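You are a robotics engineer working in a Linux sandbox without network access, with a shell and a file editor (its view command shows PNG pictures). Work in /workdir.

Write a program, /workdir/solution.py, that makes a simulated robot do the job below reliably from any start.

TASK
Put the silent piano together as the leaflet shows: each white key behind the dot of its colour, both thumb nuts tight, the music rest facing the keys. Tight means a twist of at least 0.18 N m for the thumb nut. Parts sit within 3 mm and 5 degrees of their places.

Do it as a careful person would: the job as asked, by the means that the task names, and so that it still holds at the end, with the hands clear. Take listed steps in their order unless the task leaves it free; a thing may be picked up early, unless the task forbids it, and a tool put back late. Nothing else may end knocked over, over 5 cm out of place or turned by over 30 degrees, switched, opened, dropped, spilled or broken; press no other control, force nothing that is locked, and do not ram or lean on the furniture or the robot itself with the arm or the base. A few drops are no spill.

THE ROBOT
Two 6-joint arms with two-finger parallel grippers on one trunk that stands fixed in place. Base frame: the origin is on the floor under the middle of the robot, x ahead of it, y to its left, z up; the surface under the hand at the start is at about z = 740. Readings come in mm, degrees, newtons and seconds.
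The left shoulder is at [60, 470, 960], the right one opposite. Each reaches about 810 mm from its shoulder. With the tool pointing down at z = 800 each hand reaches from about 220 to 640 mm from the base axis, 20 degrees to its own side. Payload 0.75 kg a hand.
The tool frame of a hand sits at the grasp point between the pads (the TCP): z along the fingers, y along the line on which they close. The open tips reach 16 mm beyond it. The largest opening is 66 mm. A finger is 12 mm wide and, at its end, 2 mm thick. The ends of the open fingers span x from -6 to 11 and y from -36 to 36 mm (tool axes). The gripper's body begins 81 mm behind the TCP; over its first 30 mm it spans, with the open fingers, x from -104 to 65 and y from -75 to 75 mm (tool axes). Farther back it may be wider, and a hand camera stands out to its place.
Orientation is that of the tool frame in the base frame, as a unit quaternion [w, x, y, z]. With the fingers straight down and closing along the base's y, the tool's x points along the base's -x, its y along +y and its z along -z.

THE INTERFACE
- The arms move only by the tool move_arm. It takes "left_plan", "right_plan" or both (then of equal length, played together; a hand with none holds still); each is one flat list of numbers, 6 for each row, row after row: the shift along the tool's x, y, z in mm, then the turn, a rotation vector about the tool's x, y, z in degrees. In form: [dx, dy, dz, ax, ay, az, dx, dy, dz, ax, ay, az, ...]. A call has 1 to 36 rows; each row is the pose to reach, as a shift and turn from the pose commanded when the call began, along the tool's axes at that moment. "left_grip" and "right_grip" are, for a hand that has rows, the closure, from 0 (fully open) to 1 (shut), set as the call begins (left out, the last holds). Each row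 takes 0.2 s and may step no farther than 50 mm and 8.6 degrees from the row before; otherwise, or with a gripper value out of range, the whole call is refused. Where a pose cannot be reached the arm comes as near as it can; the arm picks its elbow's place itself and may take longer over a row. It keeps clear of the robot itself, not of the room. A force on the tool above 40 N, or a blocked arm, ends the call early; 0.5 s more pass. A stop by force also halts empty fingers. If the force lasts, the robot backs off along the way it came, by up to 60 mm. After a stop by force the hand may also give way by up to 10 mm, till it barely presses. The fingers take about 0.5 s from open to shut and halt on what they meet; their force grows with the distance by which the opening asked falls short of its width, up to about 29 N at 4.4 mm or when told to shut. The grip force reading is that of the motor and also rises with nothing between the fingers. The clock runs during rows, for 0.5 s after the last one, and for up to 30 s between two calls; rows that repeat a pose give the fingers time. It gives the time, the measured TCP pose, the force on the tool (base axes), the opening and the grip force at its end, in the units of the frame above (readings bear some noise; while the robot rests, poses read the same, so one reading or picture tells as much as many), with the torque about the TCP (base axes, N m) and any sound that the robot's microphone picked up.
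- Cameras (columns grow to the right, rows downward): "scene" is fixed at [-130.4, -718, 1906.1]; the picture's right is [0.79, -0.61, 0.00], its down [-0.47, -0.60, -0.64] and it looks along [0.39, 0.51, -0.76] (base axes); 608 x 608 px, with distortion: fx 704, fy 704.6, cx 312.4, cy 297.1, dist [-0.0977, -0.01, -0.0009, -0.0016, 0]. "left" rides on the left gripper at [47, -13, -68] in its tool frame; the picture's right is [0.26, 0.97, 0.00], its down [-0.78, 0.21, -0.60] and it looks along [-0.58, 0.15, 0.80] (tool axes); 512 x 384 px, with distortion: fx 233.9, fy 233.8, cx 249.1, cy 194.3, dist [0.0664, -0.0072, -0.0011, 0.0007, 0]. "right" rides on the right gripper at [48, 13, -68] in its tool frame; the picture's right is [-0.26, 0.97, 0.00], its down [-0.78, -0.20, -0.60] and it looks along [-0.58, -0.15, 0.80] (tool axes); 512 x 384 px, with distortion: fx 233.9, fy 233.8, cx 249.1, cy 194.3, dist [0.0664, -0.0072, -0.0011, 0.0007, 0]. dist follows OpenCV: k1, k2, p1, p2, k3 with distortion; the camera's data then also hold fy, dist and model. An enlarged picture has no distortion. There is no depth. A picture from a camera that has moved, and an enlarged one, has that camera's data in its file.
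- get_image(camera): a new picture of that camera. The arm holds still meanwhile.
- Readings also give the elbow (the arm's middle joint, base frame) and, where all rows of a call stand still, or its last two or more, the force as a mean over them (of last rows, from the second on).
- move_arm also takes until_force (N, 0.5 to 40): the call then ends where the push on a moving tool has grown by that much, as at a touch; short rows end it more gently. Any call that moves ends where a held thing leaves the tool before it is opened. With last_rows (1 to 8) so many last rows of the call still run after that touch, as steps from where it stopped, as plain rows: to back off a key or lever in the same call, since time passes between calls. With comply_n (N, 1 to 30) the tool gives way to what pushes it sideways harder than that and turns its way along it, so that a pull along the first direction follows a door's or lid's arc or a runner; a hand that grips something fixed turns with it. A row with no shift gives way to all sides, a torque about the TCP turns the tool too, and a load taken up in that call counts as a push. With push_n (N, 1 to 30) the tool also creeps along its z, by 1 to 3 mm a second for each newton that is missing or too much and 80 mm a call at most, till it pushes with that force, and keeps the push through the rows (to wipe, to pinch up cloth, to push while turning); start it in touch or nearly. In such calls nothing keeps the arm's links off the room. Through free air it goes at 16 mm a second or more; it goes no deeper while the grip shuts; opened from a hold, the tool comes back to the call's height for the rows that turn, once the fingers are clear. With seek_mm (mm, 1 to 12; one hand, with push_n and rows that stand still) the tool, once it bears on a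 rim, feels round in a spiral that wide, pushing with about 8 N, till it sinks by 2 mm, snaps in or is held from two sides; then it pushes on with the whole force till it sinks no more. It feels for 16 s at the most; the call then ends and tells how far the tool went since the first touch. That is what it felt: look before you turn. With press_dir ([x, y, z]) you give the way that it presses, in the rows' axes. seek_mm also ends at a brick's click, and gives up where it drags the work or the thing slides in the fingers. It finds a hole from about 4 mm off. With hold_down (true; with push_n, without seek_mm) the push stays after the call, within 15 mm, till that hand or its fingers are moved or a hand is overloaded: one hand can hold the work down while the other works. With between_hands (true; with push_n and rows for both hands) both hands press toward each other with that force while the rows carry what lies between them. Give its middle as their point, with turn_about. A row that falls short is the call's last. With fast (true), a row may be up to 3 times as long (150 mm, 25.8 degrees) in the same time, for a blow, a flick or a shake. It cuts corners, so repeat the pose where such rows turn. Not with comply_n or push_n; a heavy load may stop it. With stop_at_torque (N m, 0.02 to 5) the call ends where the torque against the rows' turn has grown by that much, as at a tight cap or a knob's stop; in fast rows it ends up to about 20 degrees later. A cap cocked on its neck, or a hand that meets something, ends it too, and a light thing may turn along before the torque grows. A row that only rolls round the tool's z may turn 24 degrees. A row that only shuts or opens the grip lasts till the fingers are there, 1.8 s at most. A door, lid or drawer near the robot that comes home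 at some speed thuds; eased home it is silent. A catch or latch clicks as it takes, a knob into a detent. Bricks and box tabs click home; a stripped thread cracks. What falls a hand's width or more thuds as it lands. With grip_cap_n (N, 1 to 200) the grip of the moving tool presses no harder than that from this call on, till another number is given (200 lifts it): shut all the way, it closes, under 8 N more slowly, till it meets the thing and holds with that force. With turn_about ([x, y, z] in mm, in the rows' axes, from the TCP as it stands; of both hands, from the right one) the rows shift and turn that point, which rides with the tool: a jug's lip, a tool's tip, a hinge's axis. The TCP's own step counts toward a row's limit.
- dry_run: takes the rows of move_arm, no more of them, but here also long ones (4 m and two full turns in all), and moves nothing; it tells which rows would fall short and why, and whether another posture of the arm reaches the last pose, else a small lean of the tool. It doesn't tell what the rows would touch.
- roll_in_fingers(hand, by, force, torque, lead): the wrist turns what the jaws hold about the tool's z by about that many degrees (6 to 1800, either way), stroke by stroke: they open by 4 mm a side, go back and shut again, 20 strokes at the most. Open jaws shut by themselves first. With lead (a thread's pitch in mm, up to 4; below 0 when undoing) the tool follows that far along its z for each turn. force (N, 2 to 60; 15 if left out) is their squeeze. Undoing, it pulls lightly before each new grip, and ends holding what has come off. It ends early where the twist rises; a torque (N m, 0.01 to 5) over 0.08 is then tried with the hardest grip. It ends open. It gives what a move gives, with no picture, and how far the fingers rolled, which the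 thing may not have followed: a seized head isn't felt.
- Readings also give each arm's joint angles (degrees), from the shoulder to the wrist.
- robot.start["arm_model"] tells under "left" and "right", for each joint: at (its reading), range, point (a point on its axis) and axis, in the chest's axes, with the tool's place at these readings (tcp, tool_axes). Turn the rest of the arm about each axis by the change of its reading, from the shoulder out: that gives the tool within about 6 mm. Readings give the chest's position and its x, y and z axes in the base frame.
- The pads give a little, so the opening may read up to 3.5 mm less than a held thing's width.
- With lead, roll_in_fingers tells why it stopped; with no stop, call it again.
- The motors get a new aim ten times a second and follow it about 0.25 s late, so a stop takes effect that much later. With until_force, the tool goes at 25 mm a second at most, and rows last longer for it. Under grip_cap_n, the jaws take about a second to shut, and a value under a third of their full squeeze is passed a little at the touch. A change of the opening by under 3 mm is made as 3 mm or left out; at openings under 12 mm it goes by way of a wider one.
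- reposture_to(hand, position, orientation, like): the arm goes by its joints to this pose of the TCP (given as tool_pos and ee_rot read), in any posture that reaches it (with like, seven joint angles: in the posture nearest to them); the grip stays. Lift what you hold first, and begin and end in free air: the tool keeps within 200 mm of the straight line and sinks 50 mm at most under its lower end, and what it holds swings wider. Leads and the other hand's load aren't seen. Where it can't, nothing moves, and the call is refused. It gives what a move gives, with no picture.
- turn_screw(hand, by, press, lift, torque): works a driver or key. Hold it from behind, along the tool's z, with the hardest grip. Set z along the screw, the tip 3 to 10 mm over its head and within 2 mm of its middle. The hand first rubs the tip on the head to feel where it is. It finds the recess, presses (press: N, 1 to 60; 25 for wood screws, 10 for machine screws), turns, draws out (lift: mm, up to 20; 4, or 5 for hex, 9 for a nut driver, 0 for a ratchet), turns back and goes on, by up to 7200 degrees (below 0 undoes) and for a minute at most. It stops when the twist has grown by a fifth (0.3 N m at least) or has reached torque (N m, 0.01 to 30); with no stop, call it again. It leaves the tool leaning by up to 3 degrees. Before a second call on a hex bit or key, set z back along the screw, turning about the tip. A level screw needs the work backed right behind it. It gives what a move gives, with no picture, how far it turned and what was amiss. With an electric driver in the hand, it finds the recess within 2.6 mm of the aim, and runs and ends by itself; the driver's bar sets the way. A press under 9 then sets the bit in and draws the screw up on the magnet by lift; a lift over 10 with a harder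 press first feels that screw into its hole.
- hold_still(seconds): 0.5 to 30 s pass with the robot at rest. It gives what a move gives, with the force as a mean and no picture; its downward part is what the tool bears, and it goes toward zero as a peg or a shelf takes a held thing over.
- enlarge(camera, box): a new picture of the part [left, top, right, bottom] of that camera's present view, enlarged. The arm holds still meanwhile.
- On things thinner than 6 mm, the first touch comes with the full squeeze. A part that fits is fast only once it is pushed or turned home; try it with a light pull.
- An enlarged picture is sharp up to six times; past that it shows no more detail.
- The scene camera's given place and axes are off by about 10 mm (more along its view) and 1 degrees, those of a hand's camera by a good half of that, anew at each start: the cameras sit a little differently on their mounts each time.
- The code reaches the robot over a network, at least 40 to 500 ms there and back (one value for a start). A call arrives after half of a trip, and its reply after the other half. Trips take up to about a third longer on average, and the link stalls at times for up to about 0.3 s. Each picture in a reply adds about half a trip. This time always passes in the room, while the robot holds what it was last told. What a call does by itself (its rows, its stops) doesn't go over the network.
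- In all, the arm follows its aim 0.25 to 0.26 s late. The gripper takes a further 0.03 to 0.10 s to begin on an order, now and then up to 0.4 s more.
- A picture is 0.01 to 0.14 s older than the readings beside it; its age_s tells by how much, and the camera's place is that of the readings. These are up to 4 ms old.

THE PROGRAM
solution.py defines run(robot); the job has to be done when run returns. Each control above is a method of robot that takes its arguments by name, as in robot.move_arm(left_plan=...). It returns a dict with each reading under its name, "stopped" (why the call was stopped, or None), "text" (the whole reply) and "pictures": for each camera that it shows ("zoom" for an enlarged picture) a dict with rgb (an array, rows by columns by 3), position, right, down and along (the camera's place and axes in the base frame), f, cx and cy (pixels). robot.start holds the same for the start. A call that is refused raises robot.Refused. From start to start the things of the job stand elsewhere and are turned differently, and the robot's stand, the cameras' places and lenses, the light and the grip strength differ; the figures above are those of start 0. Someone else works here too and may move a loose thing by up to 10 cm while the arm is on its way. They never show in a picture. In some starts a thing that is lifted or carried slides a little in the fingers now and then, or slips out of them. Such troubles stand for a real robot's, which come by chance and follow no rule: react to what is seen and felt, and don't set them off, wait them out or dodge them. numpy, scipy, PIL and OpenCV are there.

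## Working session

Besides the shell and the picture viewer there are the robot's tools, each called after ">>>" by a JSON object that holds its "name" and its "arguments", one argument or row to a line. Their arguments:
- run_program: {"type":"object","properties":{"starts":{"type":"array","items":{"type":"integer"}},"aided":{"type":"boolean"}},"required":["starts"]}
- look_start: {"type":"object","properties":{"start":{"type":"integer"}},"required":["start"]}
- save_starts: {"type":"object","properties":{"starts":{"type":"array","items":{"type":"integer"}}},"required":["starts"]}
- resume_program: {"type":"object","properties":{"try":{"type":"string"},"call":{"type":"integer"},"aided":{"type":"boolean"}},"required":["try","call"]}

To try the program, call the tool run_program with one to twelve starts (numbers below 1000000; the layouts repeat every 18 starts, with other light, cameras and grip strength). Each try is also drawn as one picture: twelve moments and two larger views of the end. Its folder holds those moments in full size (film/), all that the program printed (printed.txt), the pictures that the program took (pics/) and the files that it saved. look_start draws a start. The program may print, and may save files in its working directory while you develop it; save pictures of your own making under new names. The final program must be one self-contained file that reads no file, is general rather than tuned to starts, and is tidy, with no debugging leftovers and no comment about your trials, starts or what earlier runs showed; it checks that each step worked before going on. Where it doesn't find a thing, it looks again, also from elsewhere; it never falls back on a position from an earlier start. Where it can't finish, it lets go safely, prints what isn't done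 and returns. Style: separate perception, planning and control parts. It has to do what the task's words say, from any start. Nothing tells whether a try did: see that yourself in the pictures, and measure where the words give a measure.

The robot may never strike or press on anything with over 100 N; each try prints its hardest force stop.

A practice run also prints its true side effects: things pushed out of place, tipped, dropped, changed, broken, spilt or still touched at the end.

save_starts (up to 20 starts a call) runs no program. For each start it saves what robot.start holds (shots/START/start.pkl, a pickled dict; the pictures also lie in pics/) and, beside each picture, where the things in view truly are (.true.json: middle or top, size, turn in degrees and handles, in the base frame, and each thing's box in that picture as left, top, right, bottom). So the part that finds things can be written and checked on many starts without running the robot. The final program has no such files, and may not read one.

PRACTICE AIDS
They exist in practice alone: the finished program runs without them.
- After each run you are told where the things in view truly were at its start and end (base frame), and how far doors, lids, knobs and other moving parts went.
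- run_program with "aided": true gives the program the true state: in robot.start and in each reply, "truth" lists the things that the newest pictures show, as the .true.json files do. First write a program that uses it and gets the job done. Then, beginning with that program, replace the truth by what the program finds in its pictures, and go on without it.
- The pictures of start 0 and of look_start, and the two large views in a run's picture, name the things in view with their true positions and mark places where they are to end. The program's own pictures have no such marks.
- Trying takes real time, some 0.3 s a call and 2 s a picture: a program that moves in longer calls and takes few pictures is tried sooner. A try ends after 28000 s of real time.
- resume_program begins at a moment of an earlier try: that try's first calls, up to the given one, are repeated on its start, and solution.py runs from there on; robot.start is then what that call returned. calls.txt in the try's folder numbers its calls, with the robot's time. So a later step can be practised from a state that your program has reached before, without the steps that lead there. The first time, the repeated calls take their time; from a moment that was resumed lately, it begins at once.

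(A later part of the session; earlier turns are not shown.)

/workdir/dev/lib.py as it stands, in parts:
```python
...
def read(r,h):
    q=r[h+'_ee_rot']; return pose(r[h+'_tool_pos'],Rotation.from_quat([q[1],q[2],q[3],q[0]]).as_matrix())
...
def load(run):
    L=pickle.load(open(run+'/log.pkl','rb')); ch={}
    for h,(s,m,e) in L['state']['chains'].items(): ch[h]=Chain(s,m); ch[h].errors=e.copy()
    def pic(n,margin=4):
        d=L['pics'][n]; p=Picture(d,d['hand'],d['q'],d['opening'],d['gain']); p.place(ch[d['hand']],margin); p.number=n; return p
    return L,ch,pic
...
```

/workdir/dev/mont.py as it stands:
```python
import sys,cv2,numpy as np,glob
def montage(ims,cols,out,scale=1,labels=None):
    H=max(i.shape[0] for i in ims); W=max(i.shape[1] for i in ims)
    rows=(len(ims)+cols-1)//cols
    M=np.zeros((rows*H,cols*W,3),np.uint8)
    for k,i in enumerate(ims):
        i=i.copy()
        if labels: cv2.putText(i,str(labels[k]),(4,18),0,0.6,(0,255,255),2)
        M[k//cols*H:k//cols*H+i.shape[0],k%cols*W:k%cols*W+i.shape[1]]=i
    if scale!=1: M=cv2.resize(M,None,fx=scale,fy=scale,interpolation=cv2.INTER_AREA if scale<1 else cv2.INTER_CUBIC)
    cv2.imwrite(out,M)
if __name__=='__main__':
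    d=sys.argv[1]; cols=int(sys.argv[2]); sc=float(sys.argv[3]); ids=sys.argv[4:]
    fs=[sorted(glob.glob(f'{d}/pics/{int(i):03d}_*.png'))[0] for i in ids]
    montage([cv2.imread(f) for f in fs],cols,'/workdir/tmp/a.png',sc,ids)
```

```bash
cd /workdir; cat src/g_arm.py src/h_job.py src/i_job.py
```

```text
# ======================================================================
# Control: the arms
# ======================================================================

class Arm:
    """One arm, steered joint by joint so that its sag and friction are made up for."""

    WIDEST = 66.0
    WHOLE_PICTURE = (0, 0, 512, 384)
    LEAST_STEP = np.array([0.05, 0.06, 0.08, 0.15, 0.15, 0.15])
    RUN_UP = np.array([0.6, 0.0, 0.0, 0.8, 0.0, 1.0])

    def __init__(self, robot, hand):
        self.robot, self.hand = robot, hand
        start = robot.start
        shoulder = np.array(start["chest position"]) + start["arm_model"][hand]["point"][1]
        self.side = np.sign(shoulder[1])
        self.signs = np.array([-self.side, 1, 1, -self.side, 1, -self.side])
        self.nominal = Chain(shoulder)
        self.read(start)
        lens = start["pictures"][hand]
        camera = pose(lens["position"], orthonormal(np.array([lens["right"], lens["down"], lens["along"]]).T))
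        self.chain = Chain(shoulder, inverse(self.nominal.tool(self.q)) @ camera)
        self.aim, self.wanted, self.since, self.direction = None, self.q, self.q, np.zeros(6)
        self.learned, self.table_colours = np.zeros((2, 6)), []

    def read(self, reply):
        """Take the joint angles from a reply, sharpened by the finer reading of the tool's pose."""
        w, x, y, z = reply[f"{self.hand}_ee_rot"]
        tool = pose(reply[f"{self.hand}_tool_pos"], Rotation.from_quat([x, y, z, w]).as_matrix())
        q = self.signs * np.delete(reply[f"{self.hand}_joint angles"], 2)
        weights = 1 / np.array([0.12, 0.12, 0.12, 0.06, 0.06, 0.06])
        slopes = np.vstack([self.nominal.jacobian(q, tool) * weights[:, None], np.eye(6) / 0.035])
        misses = np.r_[to_vector(inverse(self.nominal.tool(q)) @ tool) * weights, np.zeros(6)]
        self.q = q + np.linalg.lstsq(slopes, misses, rcond=None)[0]
        self.opening = float(reply[f"{self.hand}_grip_width"])
        self.moment = np.array(reply[f"{self.hand}_moment"], float)

    def tool(self):
        return self.chain.tool(self.q)

    def picture(self, box=WHOLE_PICTURE):
        data = self.robot.enlarge(camera=self.hand, box=[float(edge) for edge in box])["pictures"]["zoom"]
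        colour = table_colour(data["rgb"])
        if colour is not None and len(self.table_colours) < 8:
            self.table_colours.append(colour)
        gain = COLOURS[TABLE] / np.median(self.table_colours or [COLOURS[TABLE]], axis=0)
        picture = Picture(data, self.hand, self.q, self.opening, gain)
        picture.place(self.chain, 4)
        return picture

    def anchor(self):
        """Command the pose that the arm stands in, so that later rows count from a known pose."""
        aim = self.nominal.tool(self.q - self.lag(self.q, np.zeros(6)))
        x, y, z, w = Rotation.from_matrix(aim[:3, :3]).as_quat()
        self.read(self.robot.reposture_to(hand=self.hand, position=aim[:3, 3].tolist(), orientation=[w, x, y, z],
                                          like=np.insert(self.signs * self.q, 2, 0).tolist()))
        self.aim, self.wanted, self.since, self.direction = aim, self.q, self.q, np.zeros(6)

    def lag(self, q, direction):
        """How far each joint stands beyond its command after moving that way (0: at rest)."""
        torque = self.nominal.gravity(q)
        sag = 0.2 * np.array([0, 1, 0, 0, 0, 0]) + torque * (0, 0.125, 0.17, 1.3, 1.3, 0)
        friction = np.array([0.12, 0.15, 0.5, 0.15, 0.22, 0.25]) + np.abs(torque) * (0, 0.085, 0, 0, 0, 0)
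        return sag - direction * friction + ((1 + direction) * self.learned[0] + (1 - direction) * self.learned[1]) / 2

    def play(self, aims, **options):
        """Send commanded poses as rows, in as many calls as they need."""
        rows = []
        for aim in aims:
            last = rows[-1] if rows else self.aim
            distance, angle = gap(last, aim)
            count = int(max(distance / 48, angle / 8.3)) + 1
            rows += [between(last, aim, k / count) for k in range(1, count + 1)]
        while rows:
            count = 1
            while count < min(len(rows), 36) and gap(self.aim, rows[count])[1] < 160:
                count += 1
            plan = [float(value) for row in rows[:count] for value in to_vector(inverse(self.aim) @ row)]
            reply = self.robot.move_arm(**{f"{self.hand}_plan": plan}, **options)
            self.read(reply)
            self.aim, rows = rows[count - 1], rows[count:]
            if reply["stopped"]:
                self.aim = None
                raise Stopped(f"the {self.hand} arm was {reply['stopped']}")

    def aims(self, postures):
        """What to command so that the joints pass through these postures."""
        aims = []
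        for q in postures:
            moved = np.abs(q - self.since) > self.LEAST_STEP
            self.direction = np.where(moved, np.sign(q - self.since), self.direction)
            self.since, self.wanted = np.where(moved, q, self.since), q
            aims.append(self.nominal.tool(q - self.lag(q, self.direction)))
        return aims

    def paced(self, way, pace):
        """Postures along a way at up to `pace` mm a row, closer together toward its end."""
        if np.isnan(way).any():
            raise Trouble(f"the {self.hand} arm can't reach that far")
        tools = [self.nominal.tool(q) for q in way]
        lengths = [max(distance, 4.5 * angle * pace / 30, 1e-6) for distance, angle in map(gap, tools, tools[1:])]
        marks = np.r_[0, np.cumsum(lengths)]
        stations, stride = [marks[-1]], min(pace, 2.0)
        while stations[0] > 1.3 * stride:
            stations.insert(0, stations[0] - stride)
            stride = min(pace, 2.2 * stride)
        return np.stack([np.interp(stations, marks, angles) for angles in way.T], axis=1)

    def follow(self, way, pace=30.0, **options):
        if self.aim is None:
            self.anchor()
        self.play(self.aims(self.paced(np.vstack([self.wanted, way]), pace)), **options)

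    def slide(self, T, pace=12.0, **options):
        """Move the tool straight to a pose."""
        self.follow(straight(self.chain, self.chain.tool(self.q if self.aim is None else self.wanted), T), pace, **options)

    def rise(self, height, pace=12.0, **options):
        self.slide(raised(self.chain.tool(self.q if self.aim is None else self.wanted), height), pace, **options)

    def ease(self, T, height=12.0):
        """Come down to a pose with every joint sliding one way, which makes its friction repeatable."""
        if self.aim is None:
            self.anchor()
        top, goal, below = (self.chain.joints(raised(T, z)) for z in (height, 0, -height))
        onward = np.where(below >= goal, 1, -1)
        start = top - onward * np.maximum(self.RUN_UP - onward * (goal - top), 0) * (self.RUN_UP > 0)
        postures = np.vstack([self.paced(np.stack([self.wanted, start]), 12.0), self.paced(np.stack([start, goal]), 3.5)])
        self.play(self.aims(postures))
        miss = np.clip(self.q - goal, -0.6, 0.6)
        self.learned = np.clip(self.learned + 0.3 * miss * np.array([self.direction > 0, self.direction < 0]), -0.9, 0.9)

    def closure(self, opening):
        return {f"{self.hand}_grip": float(np.clip(1 - opening / self.WIDEST, 0, 1))}

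    def grip(self, opening, **options):
        if self.aim is None:
            self.anchor()
        self.play([self.aim], **self.closure(opening), **options)


# ======================================================================
# Control: moving about and looking over the table
# ======================================================================

class Rig:
    """Both arms and the scene they work in."""

    CELLS = grid(np.arange(220.0, 821, 30), np.arange(-720.0, 721, 30), [TABLE_Z])

    def __init__(self, robot):
        self.arms = {hand: Arm(robot, hand) for hand in HANDS}
        self.scene = Scene({hand: arm.chain for hand, arm in self.arms.items()})
        self.views = {hand: Views(arm.chain, arm.side) for hand, arm in self.arms.items()}
        self.lenses, self.survey_pictures = {}, []

    def travel(self, arm, goal, opening=None):
        """Go to a posture by a free way, with the other arm out of the way."""
        for other in self.arms.values():
            if other is not arm:
                self.park(other)
        self.go(arm, goal, opening)

    def go(self, arm, goal, opening=None):
        load = self.scene.held()
        load = load if load and load.holder == arm.hand else None
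        way = route(arm.chain, Relief(self.scene), arm.q, goal, max(arm.opening, opening or 0), load)
        if way is None:
            raise Trouble(f"no free way for the {arm.hand} arm")
        arm.follow(way, 22.0 if load else 36.0, **(arm.closure(opening) if opening else {}))

    def park(self, arm):
        place = np.array([300.0, arm.side * 470.0, 960.0])
        if np.linalg.norm(arm.tool()[:3, 3] - place) > 60:
            goal = arm.chain.joints(pointing(place, 180))
            self.go(arm, np.r_[goal[:5], np.clip(arm.q[5], -150, 150)])

    def look_from(self, arm, posture):
        self.travel(arm, posture, Arm.WIDEST)
        picture = self.lenses[arm.hand] = arm.picture()
        if self.scene.table is None:
            self.survey_pictures.append(picture)
            self.scene.study(picture)
        else:
            self.scene.review(picture)
        return picture

    def survey(self):
        """Calibrate both arms on the bed, then look around until every part is found."""
        scene = self.scene
        for arm in self.arms.values():
            arm.grip(Arm.WIDEST)
            self.lenses[arm.hand] = arm.picture()
        interest = np.exp(-((self.CELLS[:, 0] - 450) / 220) ** 2 - (self.CELLS[:, 1] / 200) ** 2)
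        for arm in self.arms.values():
            views = self.views[arm.hand]
            used = np.zeros(len(views.postures), bool)
            for _ in range(12):
                sightings = sum(picture.hand == arm.hand and landmark == scene.bed.landmark
                                for picture, landmark, *_ in scene.calibration.sightings)
                if scene.bed.pose is None:
                    sight = views.sight(self.lenses[arm.hand], self.CELLS, 520)
                    best = (sight @ interest).argmax()
                    interest[sight[best]] *= 0.5
                elif sightings < 2 or scene.calibration.doubt(arm.hand) > 0.6:
                    best = self.telling_view(arm, used, sightings)
                else:
                    break
                used[best] = True
                self.look_from(arm, views.postures[best])
        if scene.bed.pose is None:
            raise Trouble("the key bed is not to be seen")
        self.search(least=4)
        scene.table = TableMap(self.survey_pictures, scene)

    def telling_view(self, arm, used, sightings):
        """The view of the bed that would tell the most about an arm's errors."""
        scene, views, bed = self.scene, self.views[arm.hand], self.scene.bed
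        shown = views.sight(self.lenses[arm.hand], apply(bed.pose, bed.template.points), 460).mean(1) * ~used
        choices = np.nonzero(shown >= min(0.55, 0.9 * shown.max()) if sightings else shown == shown.max())[0]
        noise = 2 * scene.calibration.MODEL_ERROR
        gains = [np.linalg.slogdet(noise + scene.calibration.spread(arm.hand, q, bed.pose, bed.landmark))[1]
                 for q in views.postures[choices]]
        return choices[np.argmax(gains + 2 * shown[choices] - views.travel(arm.q)[choices] / 300)]

    def search(self, least=0, most=16):
        """Look at the table from new places, the likeliest first, until no part is missing."""
        scene, unseen = self.scene, np.ones(len(self.CELLS))
        used = {hand: np.zeros(len(views.postures), bool) for hand, views in self.views.items()}
        for count in range(most):
            if count >= least and not scene.missing():
                return
            points = scene.next_hint()
            if points is None:
                points, interest = self.CELLS, unseen * scene.likelihood(self.CELLS)
            else:
                interest = np.ones(len(points))
            worth = {hand: views.worth(self.lenses[hand], points, interest, self.arms[hand].q) * ~used[hand]
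                     for hand, views in self.views.items()}
            hand = max(HANDS, key=lambda hand: worth[hand].max())
            best = worth[hand].argmax()
            used[hand][best] = True
            picture = self.look_from(self.arms[hand], self.views[hand].postures[best])
            unseen *= scene.still_open(picture, self.CELLS)


# ======================================================================
# Control: handling the parts
# ======================================================================

class Job(Rig):
    """Fits the parts one after the other, checking each move by sight."""

    CAPTURE = {"white": 1.0, "black": 0.9, "rail": 1.1, "nut": 0.8, "rest": 1.1}

    def fetch(self, pick):
        """Take a part from the table and see how it lies in the fingers."""
        scene, part, grasp, arm = self.scene, pick.part, pick.grasp, self.arms[pick.hand]
        planned = part.pose
        part.failures[pick.hand, grasp] += 1
        self.travel(arm, arm.chain.joints(raised(planned @ grasp.hold, HOVER)), grasp.opening)
        scene.confirm(arm.picture(), part)
        if gap(planned, part.pose)[0] > 6:
            raise Trouble(f"the {part.name} has moved")
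        tool = part.pose @ grasp.hold
        arm.ease(tool, 25.0)
        if gap(arm.tool(), tool)[0] > 2.0:
            arm.ease(tool, 14.0)
        if gap(arm.tool(), tool)[0] > 4.0:
            raise Trouble(f"the fingers didn't get down beside the {part.name}")
        arm.grip(0.0)
        if not -4.5 < arm.opening - grasp.width < 2.5:
            arm.grip(grasp.opening)
            raise Trouble(f"the fingers didn't close on the {part.name}")
        part.holder, part.grasp, part.last_pose = arm.hand, grasp, part.pose
        part.in_hand = inverse(arm.tool()) @ part.pose
        part.in_hand[1, 3] -= (part.in_hand @ grasp.hold)[1, 3]
        arm.rise(16.0)
        scene.measure_hold(arm.picture(), part)
        part.failures[pick.hand, grasp] -= 1

    def let_go(self, arm, part):
        part.pose, part.holder = arm.tool() @ part.in_hand, None
        arm.grip(part.grasp.release)
        arm.rise(HOVER)

    def set_down(self, part, spot):
        arm = self.arms[part.holder]
        self.travel(arm, arm.chain.joints(raised(spot, 14.0) @ inverse(part.in_hand)))
        arm.slide(raised(spot, -1.0) @ inverse(part.in_hand), 4.0)
        self.let_go(arm, part)
        part.relays += 1
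        self.scene.confirm(arm.picture(), part)

    def sight_on_bed(self, arm, part):
        picture = arm.picture()
        self.scene.measure_hold(picture, part)
        self.scene.confirm(picture, self.scene.bed)

    def align(self, arm, part, seat):
        """Bring a part's holes just above their pins."""
        bed, tolerance = self.scene.bed, self.CAPTURE[part.kind]

        def miss():
            offsets = seat.offsets(bed.pose, arm.tool() @ part.in_hand)
            return max(np.linalg.norm(offsets[:, :2], axis=1).max(), np.abs(offsets[:, 2] - seat.depth - 3).max() / 3)

        for attempt in range(3):
            for _ in range(4):
                goal = seat.nearest(bed.pose, arm.tool() @ part.in_hand)
                arm.ease(raised(goal, seat.depth + 3) @ inverse(part.in_hand), 20.0 if part.kind == "black" else 12.0)
                if miss() < tolerance:
                    break
            self.sight_on_bed(arm, part)
            if miss() < tolerance * (1.2 + 0.3 * attempt):
                return
        raise Trouble(f"the {part.name} doesn't come over its pins")

    def insert(self, part, delivery):
        """Lower the held part over its pins and leave it there."""
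        scene, seat, arm = self.scene, delivery.seat, self.arms[part.holder]
        self.travel(arm, arm.chain.joints(raised(delivery.pose, seat.depth + 18) @ inverse(part.in_hand)))
        self.sight_on_bed(arm, part)
        self.align(arm, part, seat)
        if part.kind == "nut":
            return self.screw(arm, part, seat)
        arm.rise(delivery.lift - seat.depth - 3, 3.5)
        scene.measure_hold(arm.picture(), part)
        offsets = seat.offsets(scene.bed.pose, part.pose)
        if offsets[:, 2].max() > seat.depth - 4 or np.abs(offsets[:, :2]).max() > 2.0:
            arm.rise(seat.depth + 12)
            raise Trouble(f"the {part.name} didn't go over its pins")
        self.let_go(arm, part)
        height = scene.above_seat(arm.picture(), part, seat)
        if height is None or height > 2.0:
            raise Trouble(f"the {part.name} isn't down in its place")
        scene.join(part, seat)

    def step(self, parts):
        """One move toward seating one of the parts."""
        scene = self.scene
        if scene.held() is None:
            self.search()
            parts = [part for part in parts if part.pose is not None]
            if scene.bed.pose is None or not parts:
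                raise Trouble(f"the {scene.missing()[0].name} is not to be seen")
            pick = Planner(scene).next_pick(parts)
            self.fetch(pick)
            if pick.spot is not None:
                return self.set_down(pick.part, pick.spot)
        delivery = Planner(scene).delivery(scene.held())
        if delivery.seat is None:
            self.set_down(scene.held(), delivery.pose)
        else:
            self.insert(scene.held(), delivery)

    def recover(self):
        """Get clear of the work after a setback, and find out whether the load is still held."""
        part = self.scene.held()
        if part is not None:
            arm = self.arms[part.holder]
            arm.grip(0.0)
            if abs(arm.opening - part.grasp.width + 1) > 3.5:
                part.pose = arm.tool() @ part.in_hand
                part.lose()
        for arm in self.arms.values():
            if arm.tool()[2, 3] < TABLE_Z + 110:
                arm.rise(25.0)
```

```bash
cd /workdir; cat dev/trace.py dev/e8.py dev/lib.py dev/mkcache.py; ls runs runs/* cache tmp | head -120
```

```text
# ---------------------------------------------------------------- development only
import pickle, time, traceback, os
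np.set_printoptions(precision=2, suppress=True, linewidth=200)
LOG = {'calls': [], 'pics': [], 'notes': []}
NOTES = open('notes.txt', 'w')
def note(*a): print('[%d %.0f]' % (len(LOG['calls']), LOG.get('clock', 0)), *a, file=NOTES, flush=True)
class Spy:
    def __init__(s, r): s.r = r; s.start = r.start; s.Refused = r.Refused
    def __getattr__(s, n):
        def f(**kw):
            rep = getattr(s.r, n)(**kw)
            LOG['calls'].append((n, kw, {k: v for k, v in rep.items() if k != 'pictures'})); LOG['clock'] = rep.get('clock', LOG.get('clock', 0))
            if n == 'enlarge': LOG['pics'].append(dict(rep['pictures']['zoom'], hand=kw['camera'], call=len(LOG['calls']), truth=rep.get('truth')))
            elif n != 'get_image':
                lines = [t for t in rep['text'].split('\n') if not t.startswith(('left_', 'right_', 'chest', 'clock')) and 'joints allow' not in t and t.strip()]
                if rep.get('stopped') or 'reach' in rep['text'] or n not in ('move_arm', 'reposture_to') or 'sound' in rep['text'] or 'heard' in rep['text']: note(n, rep.get('stopped'), lines)
            return rep
        return f
_picture = Arm.picture
def picture(self, *a, **k):
    p = _picture(self, *a, **k); p.number = len(LOG['pics']) - 1
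    LOG['pics'][-1].update(q=p.q, opening=p.opening, gain=COLOURS[TABLE] / np.median(self.table_colours or [COLOURS[TABLE]], axis=0), parts=snapshot(JOB[0])); return p
Arm.picture = picture
JOB = []
def snapshot(job):
    sc = job.scene
    return [(p.name, p.pose, p.holder, p.in_hand, None if p.seat is None else sc.seats.index(p.seat), None if p.grasp is None else p.grasps.index(p.grasp)) for p in sc.parts]
def state(job):
    return dict(chains={h: (a.chain.shoulder, a.chain.mount, a.chain.errors.copy()) for h, a in job.arms.items()},
                parts=snapshot(job), learned={h: a.learned.copy() for h, a in job.arms.items()},
                colours={h: list(a.table_colours) for h, a in job.arms.items()}, table=None if job.scene.table is None else (job.scene.table.inland, job.scene.table.heights))
def traced(cls, name, before=None, after=None):
    f = getattr(cls, name)
    def g(self, *a, **k):
        b = before(self, *a, **k) if before else None
        try: r = f(self, *a, **k)
        except Trouble as e:
            if not getattr(e, 'noted', 0): e.noted = 1; note('TROUBLE in', name, e)
            raise
        if after: after(self, b, r, *a, **k)
        return r
    setattr(cls, name, g)
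def gdesc(part, g):
    tip = (g.hold @ PAD)[:3, 3]; return '%.0f,%.0f/%d yaw%.0f' % (tip[0], tip[1], g.tilt, yaw_of(g.hold))
traced(Job, 'fetch', lambda s, pk: note('FETCH', pk.part.name, pk.hand, gdesc(pk.part, pk.grasp), 'cost %.1f' % pk.cost, 'at', pk.part.pose[:2, 3], '' if pk.spot is None else 'relay to %s' % pk.spot[:2, 3]))
traced(Job, 'insert', lambda s, p, d: note('INSERT', p.name, d.seat.pose[:3, 3], 'lift %.1f' % d.lift, 'q', s.arms[p.holder].chain.joints(d.pose @ inverse(p.in_hand)).round()))
traced(Job, 'set_down', lambda s, p, T: note('SET DOWN', p.name, T[:2, 3]))
traced(Job, 'step')
traced(Rig, 'look_from', None, lambda s, b, r, arm, q: note('look', arm.hand, 'pic', r.number, 'doubt %.2f' % s.scene.calibration.doubt(arm.hand), 'missing', [p.name[:5] for p in s.scene.missing()] if len(s.scene.missing()) < 6 else len(s.scene.missing())))
traced(Arm, 'ease', None, lambda s, b, r, T, *a: note('  ease', to_vector(pose(-T[:3, 3]) @ s.tool() @ pose(rotation=T[:3, :3].T)), 'dq', s.q - s.chain.joints(T), s.direction.astype(int)))
traced(Arm, 'grip', None, lambda s, b, r, o, **k: note('  grip', o, '->', s.opening))
FITS = []
traced(Scene, 'refit', None, lambda s, b, r, *a: FITS.append('-' if r is None else 'n%d s%.2f d%.2f' % (r.count, r.share, r.doubt())))
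def fits(): t = ' '.join(FITS); FITS.clear(); return t
traced(Scene, 'confirm', lambda s, pic, p: p.pose, lambda s, b, r, pic, p: note('  confirm', p.name, 'pic', pic.number, to_vector(inverse(b) @ p.pose), fits()))
traced(Scene, 'measure_hold', lambda s, pic, p: p.in_hand, lambda s, b, r, pic, p: note('  hold pic', pic.number, to_vector(inverse(b) @ p.in_hand), fits()))
traced(Scene, 'above_seat', None, lambda s, b, r, pic, p, seat: note('  above_seat pic', pic.number, r, seat.offsets(s.bed.pose, p.pose).ravel(), fits()))
def _off(s, b, r, arm, p):
    seat = min(s.scene.open_seats(p), key=lambda seat: np.abs(seat.offsets(s.scene.bed.pose, p.pose)[:, :2]).max()); note('  offsets', seat.offsets(s.scene.bed.pose, p.pose).ravel())
traced(Job, 'sight_on_bed', None, _off)
def run(robot):
    t0, c0 = time.time(), time.process_time(); spy = Spy(robot); job = Job(spy); job.robot = spy; JOB.append(job)
    try: main(job)
    except Exception: print(traceback.format_exc()[-700:]); note(traceback.format_exc())
    finally:
        LOG['state'] = state(job); LOG['start'] = dict(robot.start); pickle.dump(LOG, open('log.pkl', 'wb'))
        print('real %.0f cpu %.0f pics %d' % (time.time() - t0, time.process_time() - c0, len(LOG['pics'])))
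def restore(job, S):
    sc = job.scene
    for h, a in job.arms.items():
        a.chain.shoulder, a.chain.mount, a.chain.errors = S['chains'][h][0], S['chains'][h][1], S['chains'][h][2].copy(); a.table_colours = list(S['colours'][h]); a.learned = S['learned'][h].copy()
    for p, (n, T, holder, in_hand, seat, grasp) in zip(sc.parts, S['parts']):
        p.pose, p.last_pose, p.holder, p.in_hand, p.grasp = T, T, holder, in_hand, None if grasp is None else p.grasps[grasp]
        if seat is not None: sc.join(p, sc.seats[seat])
    t = sc.table = TableMap.__new__(TableMap); t.inland, t.heights = S['table']
def surveyed(job):
    key = '/workdir/cache/%s.pkl' % '_'.join('%.1f' % v for v in job.robot.start['pictures']['scene']['position'])
    if os.path.exists(key):
        restore(job, pickle.load(open(key, 'rb')))
        for a in job.arms.values(): a.grip(66.0); job.lenses[a.hand] = a.picture()
    else:
        job.survey(); LOG['surveyed'] = (key, state(job))
def zoom(arm,P,size):
    C=arm.chain.camera(arm.q); X=apply(inverse(C),P); u=X[:2]/X[2]*234+[249,194]; w=np.clip(size/X[2]*234/2,45,250)
    u=np.clip(u,[w,w*.75],[512-w,384-w*.75]); return arm.picture([u[0]-w,u[1]-w*.75,u[0]+w,u[1]+w*.75])
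def screw(self, arm, part, seat):
    sc = self.scene; bed = sc.bed; vertical = part.grasp.tilt == 0
    base = bed.pose @ seat.pose
    def now():
        T = inverse(base) @ arm.tool() @ hold_inv; return 'xyz %s yaw %.1f lean %.1f open %.1f mom %s F %s' % (T[:3, 3], yaw_of(T), lean_of(T), arm.opening, arm.moment, LOG['calls'][-1][2].get(arm.hand + '_contact_force'))
    def peek():
        p = zoom(arm, base[:3, 3] + 12 * UP, 70); note('   zoom pic', p.number)
    hold_inv = part.in_hand; hold = inverse(hold_inv); note('before', now()); peek()
    arm.rise(-8.0, 2.0); note('down', now()); peek()
    yaw = yaw_of(inverse(base) @ arm.tool() @ hold_inv); axis = base @ turn('z', yaw); lo, hi = stroke_range(arm.chain, raised(axis, 6), hold); note('range', lo, hi)
    def swing(a, b, h, **kw):
        n = int(abs(b - a) / 8) + 1
        way = arm.chain.joints(np.stack([raised(axis, h) @ turn('z', t) @ hold for t in np.linspace(a, b, n + 1)[1:]]))
        if arm.aim is None: arm.anchor()
        arm.play(arm.aims(way), **kw)
    end = max(lo, -180.0); stroke = min(180, (hi - end) // 30 * 30); h = 3.0; total = 0
    try: swing(0, end, h, stop_at_torque=0.3)
    except Stopped as e: note('first', e)
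    note('first stroke', now()); peek(); total += -end
    part.holder = None; part.pose = base
    if vertical and MODE == 'roll':
        for k in range(5):
            r = self.robot.roll_in_fingers(hand=arm.hand, by=720, force=15, torque=0.25, lead=1.0); arm.read(r); arm.aim = None; note('rolled', now()); peek()
            if 'twist' in r['text'] or 'tight' in r['text']: break
    else:
        stops = 0
        for k in range(26):
            arm.grip(NUT_SIZE + 8)
            h = float(np.clip((inverse(base) @ arm.tool() @ hold_inv)[2, 3] - 0.5, 0.5, 8)) if k == 0 else max(h - stroke / 360, 0.5)
            at = yaw_of(inverse(axis) @ arm.tool() @ hold_inv); at += 360 * np.round((end - at) / 360)
            swing(at, end + stroke, h)
            if k % 3 == 0: peek()
            arm.grip(0.0); m0 = now()
            try: swing(end + stroke, end, h, stop_at_torque=0.3); total += stroke
            except Stopped as e: stops += 1
            note('stroke', k, total, 'h %.1f' % h, m0, '->', now())
            if stops >= 3: break
    peek(); arm.grip(NUT_SIZE + 10); arm.rise(HOVER); p = arm.picture(); peek()
    note('nut height', sc.above_seat(p, part, seat)); sc.join(part, seat)
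Job.screw = screw
def main(job):
    global MODE
    surveyed(job); sc = job.scene; bad = 0; x = sc.bed.pose[0, 3]; MODE = 'roll' if x < 400 else 'own'
    for p in sc.parts:
        if p.pose is None: print('missing', p.name)
    plan = (('white', 3), ('black', 2), ('rail', 1), ('rest', 1)) if 420 < x < 450 else (('rail', 1), ('nut', 2), ('rest', 1))
    for kind, n in plan:
        for _ in range(n + 4):
            if sum(p.seat is not None for p in sc.parts if p.kind == kind) >= n: break
            try: job.step([p for p in sc.parts if p.kind == kind and p.seat is None])
            except Trouble as e:
                print(e); bad += 1
                if bad > 3: return
                job.recover()
import os; os.environ["OMP_NUM_THREADS"]=os.environ["OPENBLAS_NUM_THREADS"]="1"
import sys,json,glob,pickle,time; sys.path.insert(0,'/workdir/dev')
for f in sorted(glob.glob('/workdir/src/*.py')): exec(compile(open(f).read(),f,'exec'))
from mont import montage
np.set_printoptions(precision=2,suppress=True,linewidth=200)
def camT(p): return pose(p['position'],orthonormal(np.array([p['right'],p['down'],p['along']]).T))
def read(r,h):
    q=r[h+'_ee_rot']; return pose(r[h+'_tool_pos'],Rotation.from_quat([q[1],q[2],q[3],q[0]]).as_matrix())
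def overlay(pic,bodies,sc=1,reach=1.5):
    im=cv2.resize(np.clip(pic.rgb,0,255).astype(np.uint8)[...,::-1],None,fx=sc,fy=sc,interpolation=cv2.INTER_CUBIC)
    for k,(shape,T) in enumerate(bodies):
        e=Edges(pic,shape,T,bodies[:k]+bodies[k+1:])
        if not len(e.ids): continue
        e.search(T,reach*max(1,pic.f/400)); uv=pic.pixels_of(apply(T,e.points)); m=np.full(len(uv),9.); m[e.found]=np.abs(e.misses(T)[0])
        for q,mm,f in zip(uv,m,e.found): cv2.circle(im,tuple(np.round((q+.5)*sc-.5).astype(int).tolist()),1,(0,255,0) if mm<.7 else (0,255,255) if f else (0,0,255),-1)
    return im
def load(run):
    L=pickle.load(open(run+'/log.pkl','rb')); ch={}
    for h,(s,m,e) in L['state']['chains'].items(): ch[h]=Chain(s,m); ch[h].errors=e.copy()
    def pic(n,margin=4):
        d=L['pics'][n]; p=Picture(d,d['hand'],d['q'],d['opening'],d['gain']); p.place(ch[d['hand']],margin); p.number=n; return p
    return L,ch,pic
def tri(obs):
    A=np.zeros((3,3)); b=np.zeros(3); R=[]
    for p,uv in obs:
        d=unit(p.rays(np.array(uv,float))); M=np.eye(3)-np.outer(d,d); A+=M; b+=M@p.pose[:3,3]; R.append((M,p.pose[:3,3]))
    X=np.linalg.solve(A,b); return X,max(np.linalg.norm(M@(X-o)) for M,o in R)
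def ortho(p,T,z,xr,yr,res=0.2):
    xs,ys=np.arange(*xr,res),np.arange(*yr,res)[::-1]; P=np.stack([*np.meshgrid(xs,ys),np.full((len(ys),len(xs)),z)],-1)
    uv=p.pixels_of(apply(T,P)).astype(np.float32); return cv2.remap(np.clip(p.rgb,0,255).astype(np.uint8)[...,::-1],uv[...,0],uv[...,1],cv2.INTER_CUBIC)
def wire(p,bodies,sc=1,im=None):
    im=cv2.resize(np.clip(p.rgb,0,255).astype(np.uint8)[...,::-1],None,fx=sc,fy=sc,interpolation=cv2.INTER_CUBIC) if im is None else im
    for shape,T in bodies:
        for q in p.pixels_of(apply(T,shape.points)):
            if np.abs(q).max()<3000: cv2.circle(im,tuple(np.round((q+.5)*sc-.5).astype(int).tolist()),0,(0,255,0),-1)
    return im
def scene_at(L,ch,n):
    sc=Scene(ch)
    for p,(nm,T,holder,in_hand,seat,grasp) in zip(sc.parts,L['pics'][n]['parts']):
        p.pose,p.last_pose,p.holder,p.in_hand,p.grasp=T,T,holder,in_hand,None if grasp is None else p.grasps[grasp]
        if seat is not None: sc.join(p,sc.seats[seat])
    if L['state']['table'] is not None: t=sc.table=TableMap.__new__(TableMap); t.inland,t.heights=L['state']['table']
    return sc
import pickle,sys,glob
for f in glob.glob('/workdir/runs/%s_*/log.pkl'%sys.argv[1]):
    L=pickle.load(open(f,'rb'))
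    if 'surveyed' in L: pickle.dump(L['surveyed'][1],open(L['surveyed'][0],'wb')); print(f)
cache:
-127.2_573.8_1977.4.pkl
-130.4_-718.0_1906.1.pkl
-197.6_-737.3_1871.2.pkl
214.1_1159.8_1824.9.pkl

runs:
002_start1
003_start0
004_start3
005_start3
006_start3
007_start0
007_start7
008_start0
008_start3
008_start6
008_start7
009_start0
009_start3
010_start0
010_start3
010_start7
010_start9
011_start0
011_start3
011_start9

runs/002_start1:
pics

runs/003_start0:
calls.txt
film
film.png
pics
printed.txt
solution.py

runs/004_start3:
calls.txt
film
film.png
log.pkl
pics
printed.txt
solution.py

runs/005_start3:
calls.txt
film
film.png
pics
printed.txt
solution.py

runs/006_start3:
calls.txt
film
film.png
log.pkl
pics
printed.txt
solution.py

runs/007_start0:
calls.txt
film
film.png
log.pkl
pics
printed.txt
solution.py

runs/007_start7:
calls.txt
film
film.png
log.pkl
pics
printed.txt
solution.py

runs/008_start0:
calls.txt
film
film.png
log.pkl
notes.txt
pics
printed.txt
solution.py

runs/008_start3:
calls.txt
film
film.png
log.pkl
notes.txt
pics
printed.txt
solution.py

runs/008_start6:
calls.txt
film
film.png
log.pkl
notes.txt
pics
printed.txt
solution.py

runs/008_start7:
calls.txt
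film
film.png
log.pkl
notes.txt
pics
```

```bash
cd /workdir; cat runs/011_start9/notes.txt | cut -c1-260 | head -40; echo; cat runs/011_start3/notes.txt | cut -c1-400 | head -30; head -40 runs/011_start9/calls.txt | cut -c1-120
```

```text
[2 3]   grip 66.0 -> 66.0
[5 6]   grip 66.0 -> 66.0
[6 6] FETCH key rail right -82,0/30 yaw0 cost 0.8 at [338.93 199.63] 
[9 15]   confirm key rail pic 2 [-1.44 -0.22  0.02  0.    0.01 -0.24] - n107 s0.54 d0.32
[10 19]   ease [-0.09  2.73  2.45  0.75 -0.14  0.15] dq [ 0.05 -0.06 -0.11  0.68 -0.39 -0.64] [ 1  1 -1  1 -1 -1]
[11 21]   ease [ 0.41  0.35 -0.38 -0.04 -0.34 -0.06] dq [ 0.09  0.03 -0.01 -0.41 -0.27  0.26] [ 1  1 -1  1 -1 -1]
[12 23]   grip 0.0 -> 26.9
[14 24]   hold pic 3 [2.33 0.62 1.14 0.04 0.24 0.6 ] n81 s0.75 d0.87
[14 24] INSERT key rail [ 0. 43. 43.] lift 0.0 q [14. 51. 65. 34. 61. 86.]
[16 30]   hold pic 4 [-0.1  -0.18 -1.48 -0.09  1.23 -0.12] n46 s0.96 d1.08
[16 30]   confirm key bed pic 4 [ 0.22  0.17  0.22  0.22 -0.06 -0.14] n232 s0.79 d0.44
[16 30]   offsets [-0.36 -1.09 40.86 -0.4   0.31 36.89]
[17 33]   ease [-0.29 -1.2   0.42  0.12  0.2   0.15] dq [-0.17  0.03 -0.09  0.09  0.4  -0.18] [ 1  1  1  1 -1 -1]
[18 36]   ease [-0.2  -0.37 -1.74 -0.08 -0.1   0.03] dq [-0.    0.06  0.21 -0.01 -0.29 -0.21] [ 1  1  1  1 -1 -1]
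[19 36]   hold pic 5 [-0.04 -0.07 -0.64 -0.12  0.34 -0.05] n41 s0.87 d1.09
[19 36]   confirm key bed pic 5 [-0.07  0.13  0.19 -0.06  0.06 -0.01] n198 s0.77 d0.40
[19 36]   offsets [-0.44  0.32 23.26 -0.45  0.27 21.4 ]
[21 39]   hold pic 6 [ 0.05  0.    1.   -0.11 -0.54 -0.03] n39 s0.89 d0.96
[22 42]   grip 35.0 -> 35.0
[24 44]   above_seat pic 7 2.0780872419545076 [-0.14 -0.42  2.08 -0.14 -0.72  1.97] n41 s0.71 d0.58 n38 s0.66 d0.58
[24 44] TROUBLE in insert the key rail isn't down in its place
[25 46] FETCH key rail right 96,0/30 yaw180 cost 0.8 at [ 572.24 -144.3 ] 
[27 48] TROUBLE in confirm the key rail isn't where it was
[30 57] look right pic 9 doubt 5.00 missing ['key r']
[33 68] look left pic 10 doubt 5.00 missing ['key r']
[37 83] look right pic 11 doubt 5.00 missing ['key r']
[39 90] look right pic 12 doubt 5.00 missing ['key r']
[43 105] look left pic 13 doubt 5.00 missing ['key r']
[45 109] look left pic 14 doubt 5.00 missing ['key r']
[48 117] look right pic 15 doubt 5.00 missing ['key r']
[50 124] look right pic 16 doubt 5.00 missing ['key r']
[53 133] look left pic 17 doubt 5.00 missing ['key r']
[56 141] look right pic 18 doubt 5.00 missing ['key r']
[59 152] look left pic 19 doubt 5.00 missing ['key r']
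[62 160] look right pic 20 doubt 5.00 missing ['key r']
[65 169] look left pic 21 doubt 5.00 missing ['key r']
[67 176] look left pic 22 doubt 5.00 missing ['key r']
[71 192] look right pic 23 doubt 5.00 missing ['key r']
[74 202] look left pic 24 doubt 5.00 missing ['key r']
[74 202] TROUBLE in step the key rail is not to be seen

[2 3]   grip 66.0 -> 65.9
[5 4]   grip 66.0 -> 65.9
[6 4] FETCH key rail left -68,0/12 yaw0 cost 0.2 at [240.26 228.55] 
[8 12] move_arm None ["left hand out of reach, approached as far as the arm can: row 17 (row 17: the arm would meet the robot's body; short by 3.0 mm and 1.0 degrees)"]
[9 12]   confirm key rail pic 2 [ 1.29 -0.77  0.83 -0.02  0.09  0.13] n156 s0.83 d0.37
[10 15] move_arm None ["left hand out of reach, approached as far as the arm can: row 10 (row 10: the arm would meet the robot's body; short by 3.0 mm and 0.0 degrees)"]
[10 15]   ease [-0.13  0.44  7.77 -0.17  0.04  1.04] dq [ 0.16 -1.22  0.14 -0.45  1.   -0.46] [ 1  1  1  1 -1 -1]
[11 17]   ease [-0.6   1.48  7.34  0.08  0.31  0.69] dq [ 0.2  -1.14  0.16 -0.56  1.2   0.04] [ 1  1  1  1 -1 -1]
[11 17] TROUBLE in fetch the fingers didn't get down beside the key rail
[12 19] FETCH key rail left -82,0/12 yaw0 cost 0.2 at [241.12 229.78] 
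[14 20]   confirm key rail pic 3 [-0.05  0.13 -0.01 -0.    0.04 -0.1 ] n144 s0.63 d0.34
[15 23]   ease [ 0.05 -0.81  7.32 -0.06 -0.11  0.38] dq [-0.04 -0.97 -0.14 -0.11  1.04 -0.25] [ 1  1  1  1 -1 -1]
[16 26]   ease [-0.6   0.22  6.7  -0.03  0.25  0.25] dq [ 0.07 -0.97  0.03 -0.44  1.    0.24] [ 1  1  1  1 -1 -1]
[16 26] TROUBLE in fetch the fingers didn't get down beside the key rail
[17 27] FETCH key rail left -68,0/22 yaw0 cost 0.3 at [240.99 229.74] 
[19 29]   confirm key rail pic 4 [-0.05  0.05  0.18 -0.   -0.03  0.15] n171 s0.63 d0.34
[20 32] move_arm None ["left hand out of reach, approached as far as the arm can: row 10 (row 10: the arm would meet the robot's body; short by 5.0 mm and 0.0 degrees)"]
[20 32]   ease [ 0.83 -4.58 13.85 -0.66  0.04  0.16] dq [ 0.01 -1.66 -0.66 -0.54  1.67  0.5 ] [ 1  1 -1  1 -1 -1]
[21 34]   ease [ 0.01 -4.96 14.63 -0.64 -0.02  0.08] dq [-0.15 -1.77 -0.65 -0.51  1.78  0.4 ] [ 1  1 -1  1 -1 -1]
[21 34] TROUBLE in fetch the fingers didn't get down beside the key rail
[22 36] FETCH key rail left -82,0/22 yaw0 cost 0.3 at [240.93 229.7 ] 
[24 37]   confirm key rail pic 5 [-1.1  -0.15  0.09 -0.    0.05 -0.11] n171 s0.68 d0.32
[25 40]   ease [ 0.49 -3.93 15.3  -0.48 -0.34 -0.  ] dq [-0.19 -1.84 -0.48 -0.09  1.77  0.12] [ 1  1 -1  1 -1 -1]
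[26 43]   ease [ 0.15 -1.55 13.88 -0.01  0.14  0.2 ] dq [ 0.03 -1.62 -0.42 -0.39  2.05  0.39] [ 1  1 -1  1 -1 -1]
[26 43] TROUBLE in fetch the fingers didn't get down beside the key rail
1 1.9 s reposture_to
2 3.1 s move_arm
3 3.5 s enlarge
4 4.9 s reposture_to
5 6.0 s move_arm
6 6.4 s enlarge
7 10.5 s move_arm
8 14.9 s move_arm
9 15.3 s enlarge
10 18.8 s move_arm
11 21.3 s move_arm
12 22.6 s move_arm
13 24.1 s move_arm
14 24.4 s enlarge
15 30.1 s move_arm
16 30.4 s enlarge
17 33.1 s move_arm
18 35.5 s move_arm
19 35.9 s enlarge
20 38.7 s move_arm
21 39.1 s enlarge
22 41.6 s move_arm
23 43.5 s move_arm
24 43.9 s enlarge
25 46.0 s move_arm
26 47.9 s move_arm
27 48.3 s enlarge
28 50.3 s move_arm
29 56.7 s move_arm
30 57.1 s enlarge
31 63.0 s move_arm
32 67.6 s move_arm
33 68.0 s enlarge
34 75.2 s move_arm
35 80.9 s move_arm
36 83.0 s move_arm
37 83.3 s enlarge
38 90.4 s move_arm
39 90.8 s enlarge
40 96.7 s move_arm
```

View /workdir/start0/pics/000_scene.png

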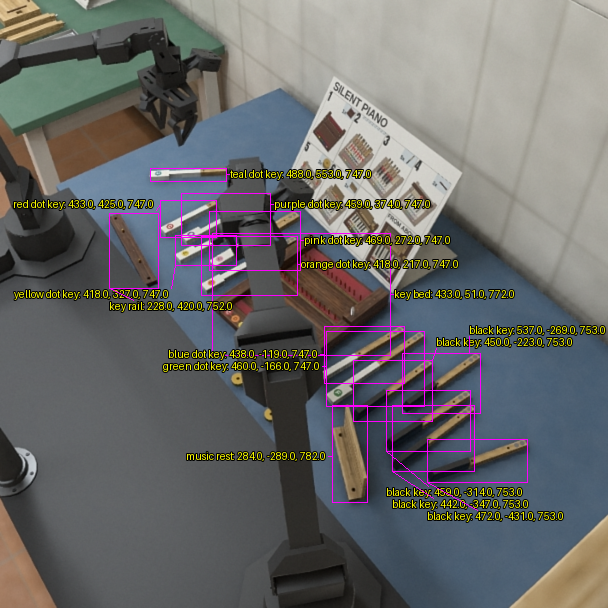

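```bash
cd /workdir; cat > tmp/a1.py <<'E'
exec(open('/workdir/dev/lib.py').read())
L,ch,pic=load('runs/011_start3')
for k,(n,kw,r) in enumerate(L['calls'],1):
    if n=='move_arm' and k>=8: 
        T=read(r,'left'); print(k,T[:3,3],'z',T[:3,2],'x',T[:3,0],r['left_grip_width'],r['left_contact_force'])
print(L['calls'][7][2]['text'][:900])
print(L['pics'][2]['parts'][14])
print(L['start'].keys()); print(L['start']['text'][:1500])
E
python3 tmp/a1.py; ls runs/011_start3/film
```

```text
8 [236.8 159.9 797.2] z [ 0.02  0.2  -0.98] x [0.03 0.98 0.2 ] 41.0 [0.7, -1.6, 3.1]
10 [236.8 159.8 768.2] z [ 0.01  0.2  -0.98] x [0.03 0.98 0.2 ] 41.0 [1.0, -2.1, 3.9]
11 [236.2 160.9 767.8] z [ 0.01  0.2  -0.98] x [0.04 0.98 0.2 ] 41.0 [-0.9, 1.5, 4.3]
12 [238.2 158.1 794.8] z [ 0.02  0.2  -0.98] x [0.03 0.98 0.2 ] 41.0 [-0.3, 0.1, -5.8]
13 [236.8 144.3 803.6] z [ 0.01  0.2  -0.98] x [0.03 0.98 0.2 ] 41.0 [-3.1, 7.5, 0.9]
15 [235.8 144.6 767.9] z [ 0.02  0.2  -0.98] x [0.04 0.98 0.2 ] 41.0 [0.6, -1.1, 4.8]
16 [235.2 145.6 767.2] z [ 0.01  0.2  -0.98] x [0.05 0.98 0.2 ] 41.0 [0.2, 0.0, 4.3]
17 [236.8 142.3 797.4] z [ 0.01  0.2  -0.98] x [0.04 0.98 0.2 ] 41.0 [0.3, -2.3, -6.2]
18 [238.2 157.6 802.9] z [ 0.03  0.38 -0.93] x [0.04 0.93 0.38] 41.0 [-3.0, 8.5, 2.8]
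20 [237.7 152.3 773.7] z [ 0.03  0.36 -0.93] x [0.04 0.93 0.36] 41.0 [-1.7, 1.9, 3.6]
21 [236.8 151.9 774.5] z [ 0.03  0.36 -0.93] x [0.04 0.93 0.36] 41.0 [0.0, -0.6, 3.5]
22 [235.1 155.2 804.8] z [ 0.02  0.37 -0.93] x [0.03 0.93 0.37] 41.0 [1.3, -2.5, -6.7]
23 [236.2 145.3 810.1] z [ 0.02  0.38 -0.92] x [0.04 0.92 0.38] 41.0 [-3.3, 7.8, 1.8]
25 [236.4 137.9 775.4] z [ 0.04  0.36 -0.93] x [0.05 0.93 0.36] 41.0 [0.5, -0.8, 3.2]
26 [236.1 140.2 773.9] z [ 0.03  0.37 -0.93] x [0.04 0.93 0.37] 41.0 [-0.5, 1.9, 4.5]
clock: 12.1
left_tool_pos: [236.8, 159.9, 797.2]
left_ee_rot: [-0.068, 0.715, 0.691, 0.077]
left_contact_force: [0.7, -1.6, 3.1]
left_moment: [0.25, 0.2, 0.12]
left_grip_width: 41.0
left_gripper_force: 0.0
left_joint angles: [63.6, 25.1, 0.0, 110.3, -7.3, 55.0, -23.6]
left_elbow: [139.8, 308.0, 1206.1]
left hand out of reach, approached as far as the arm can: row 17 (row 17: the arm would meet the robot's body; short by 3.0 mm and 1.0 degrees)
right_tool_pos: [306.2, -462.1, 960.5]
right_ee_rot: [-0.008, 0.405, 0.913, 0.042]
right_contact_force: [6.2, 0.7, -0.7]
right_moment: [-0.08, 0.0, 0.03]
right_grip_width: 65.9
right_gripper_force: 0.0
right_joint angles: [-2.1, -18.5, 0.0, 128.8, 5.2, 69.0, 43.8]
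right_elbow: [20.9, -469.0, 1263.0]
left joints allow a turn about the tool's z of: [150.0, -200.0]
chest position: [-0.0, -0.1, 960.1]
chest axes: [[1.0, 0.0, 0.0], [0.0, 1.0, 0.0], [0.0
('key rail', array([[  0.07,  -1.  ,   0.  , 240.26],
       [  1.  ,   0.07,   0.  , 228.55],
       [  0.  ,   0.  ,   1.  , 740.  ],
       [  0.  ,   0.  ,   0.  ,   1.  ]]), None, None, None, None)
dict_keys(['stopped', 'text', 'clock', 'left_tool_pos', 'left_ee_rot', 'left_contact_force', 'left_moment', 'left_grip_width', 'left_gripper_force', 'left_joint angles', 'left_elbow', 'right_tool_pos', 'right_ee_rot', 'right_contact_force', 'right_moment', 'right_grip_width', 'right_gripper_force', 'right_joint angles', 'right_elbow', 'chest position', 'chest axes', 'pictures', 'arm_model'])
clock: 0.0
left_tool_pos: [371.9, 188.8, 989.0]
left_ee_rot: [-0.005, 0.002, 1.0, 0.006]
left_contact_force: [-0.2, 0.1, -1.0]
left_moment: [-0.07, 0.0, -0.01]
left_grip_width: 65.9
left_gripper_force: 0.1
left_joint angles: [42.1, 13.4, 0.0, 86.1, -0.1, 81.4, 41.8]
left_elbow: [153.9, 385.0, 1238.1]
right_tool_pos: [391.1, -141.8, 957.9]
right_ee_rot: [-0.006, -0.002, 1.0, -0.003]
right_contact_force: [0.6, 0.0, -0.1]
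right_moment: [-0.03, -0.02, -0.02]
right_grip_width: 65.9
right_gripper_force: 0.0
right_joint angles: [44.6, 23.4, 0.0, 77.1, 0.2, 80.4, 44.4]
right_elbow: [184.0, -348.0, 1212.1]
chest position: [-0.0, -0.1, 960.1]
chest axes: [[1.0, 0.0004, 0.0], [-0.0004, 1.0, 0.0], [0.0, 0.0, 1.0]]
00_0s.png
01_8s.png
02_8s.png
03_15s.png
04_20s.png
05_26s.png
06_26s.png
07_32s.png
08_37s.png
09_43s.png
10_43s.png
11_43s.png
```

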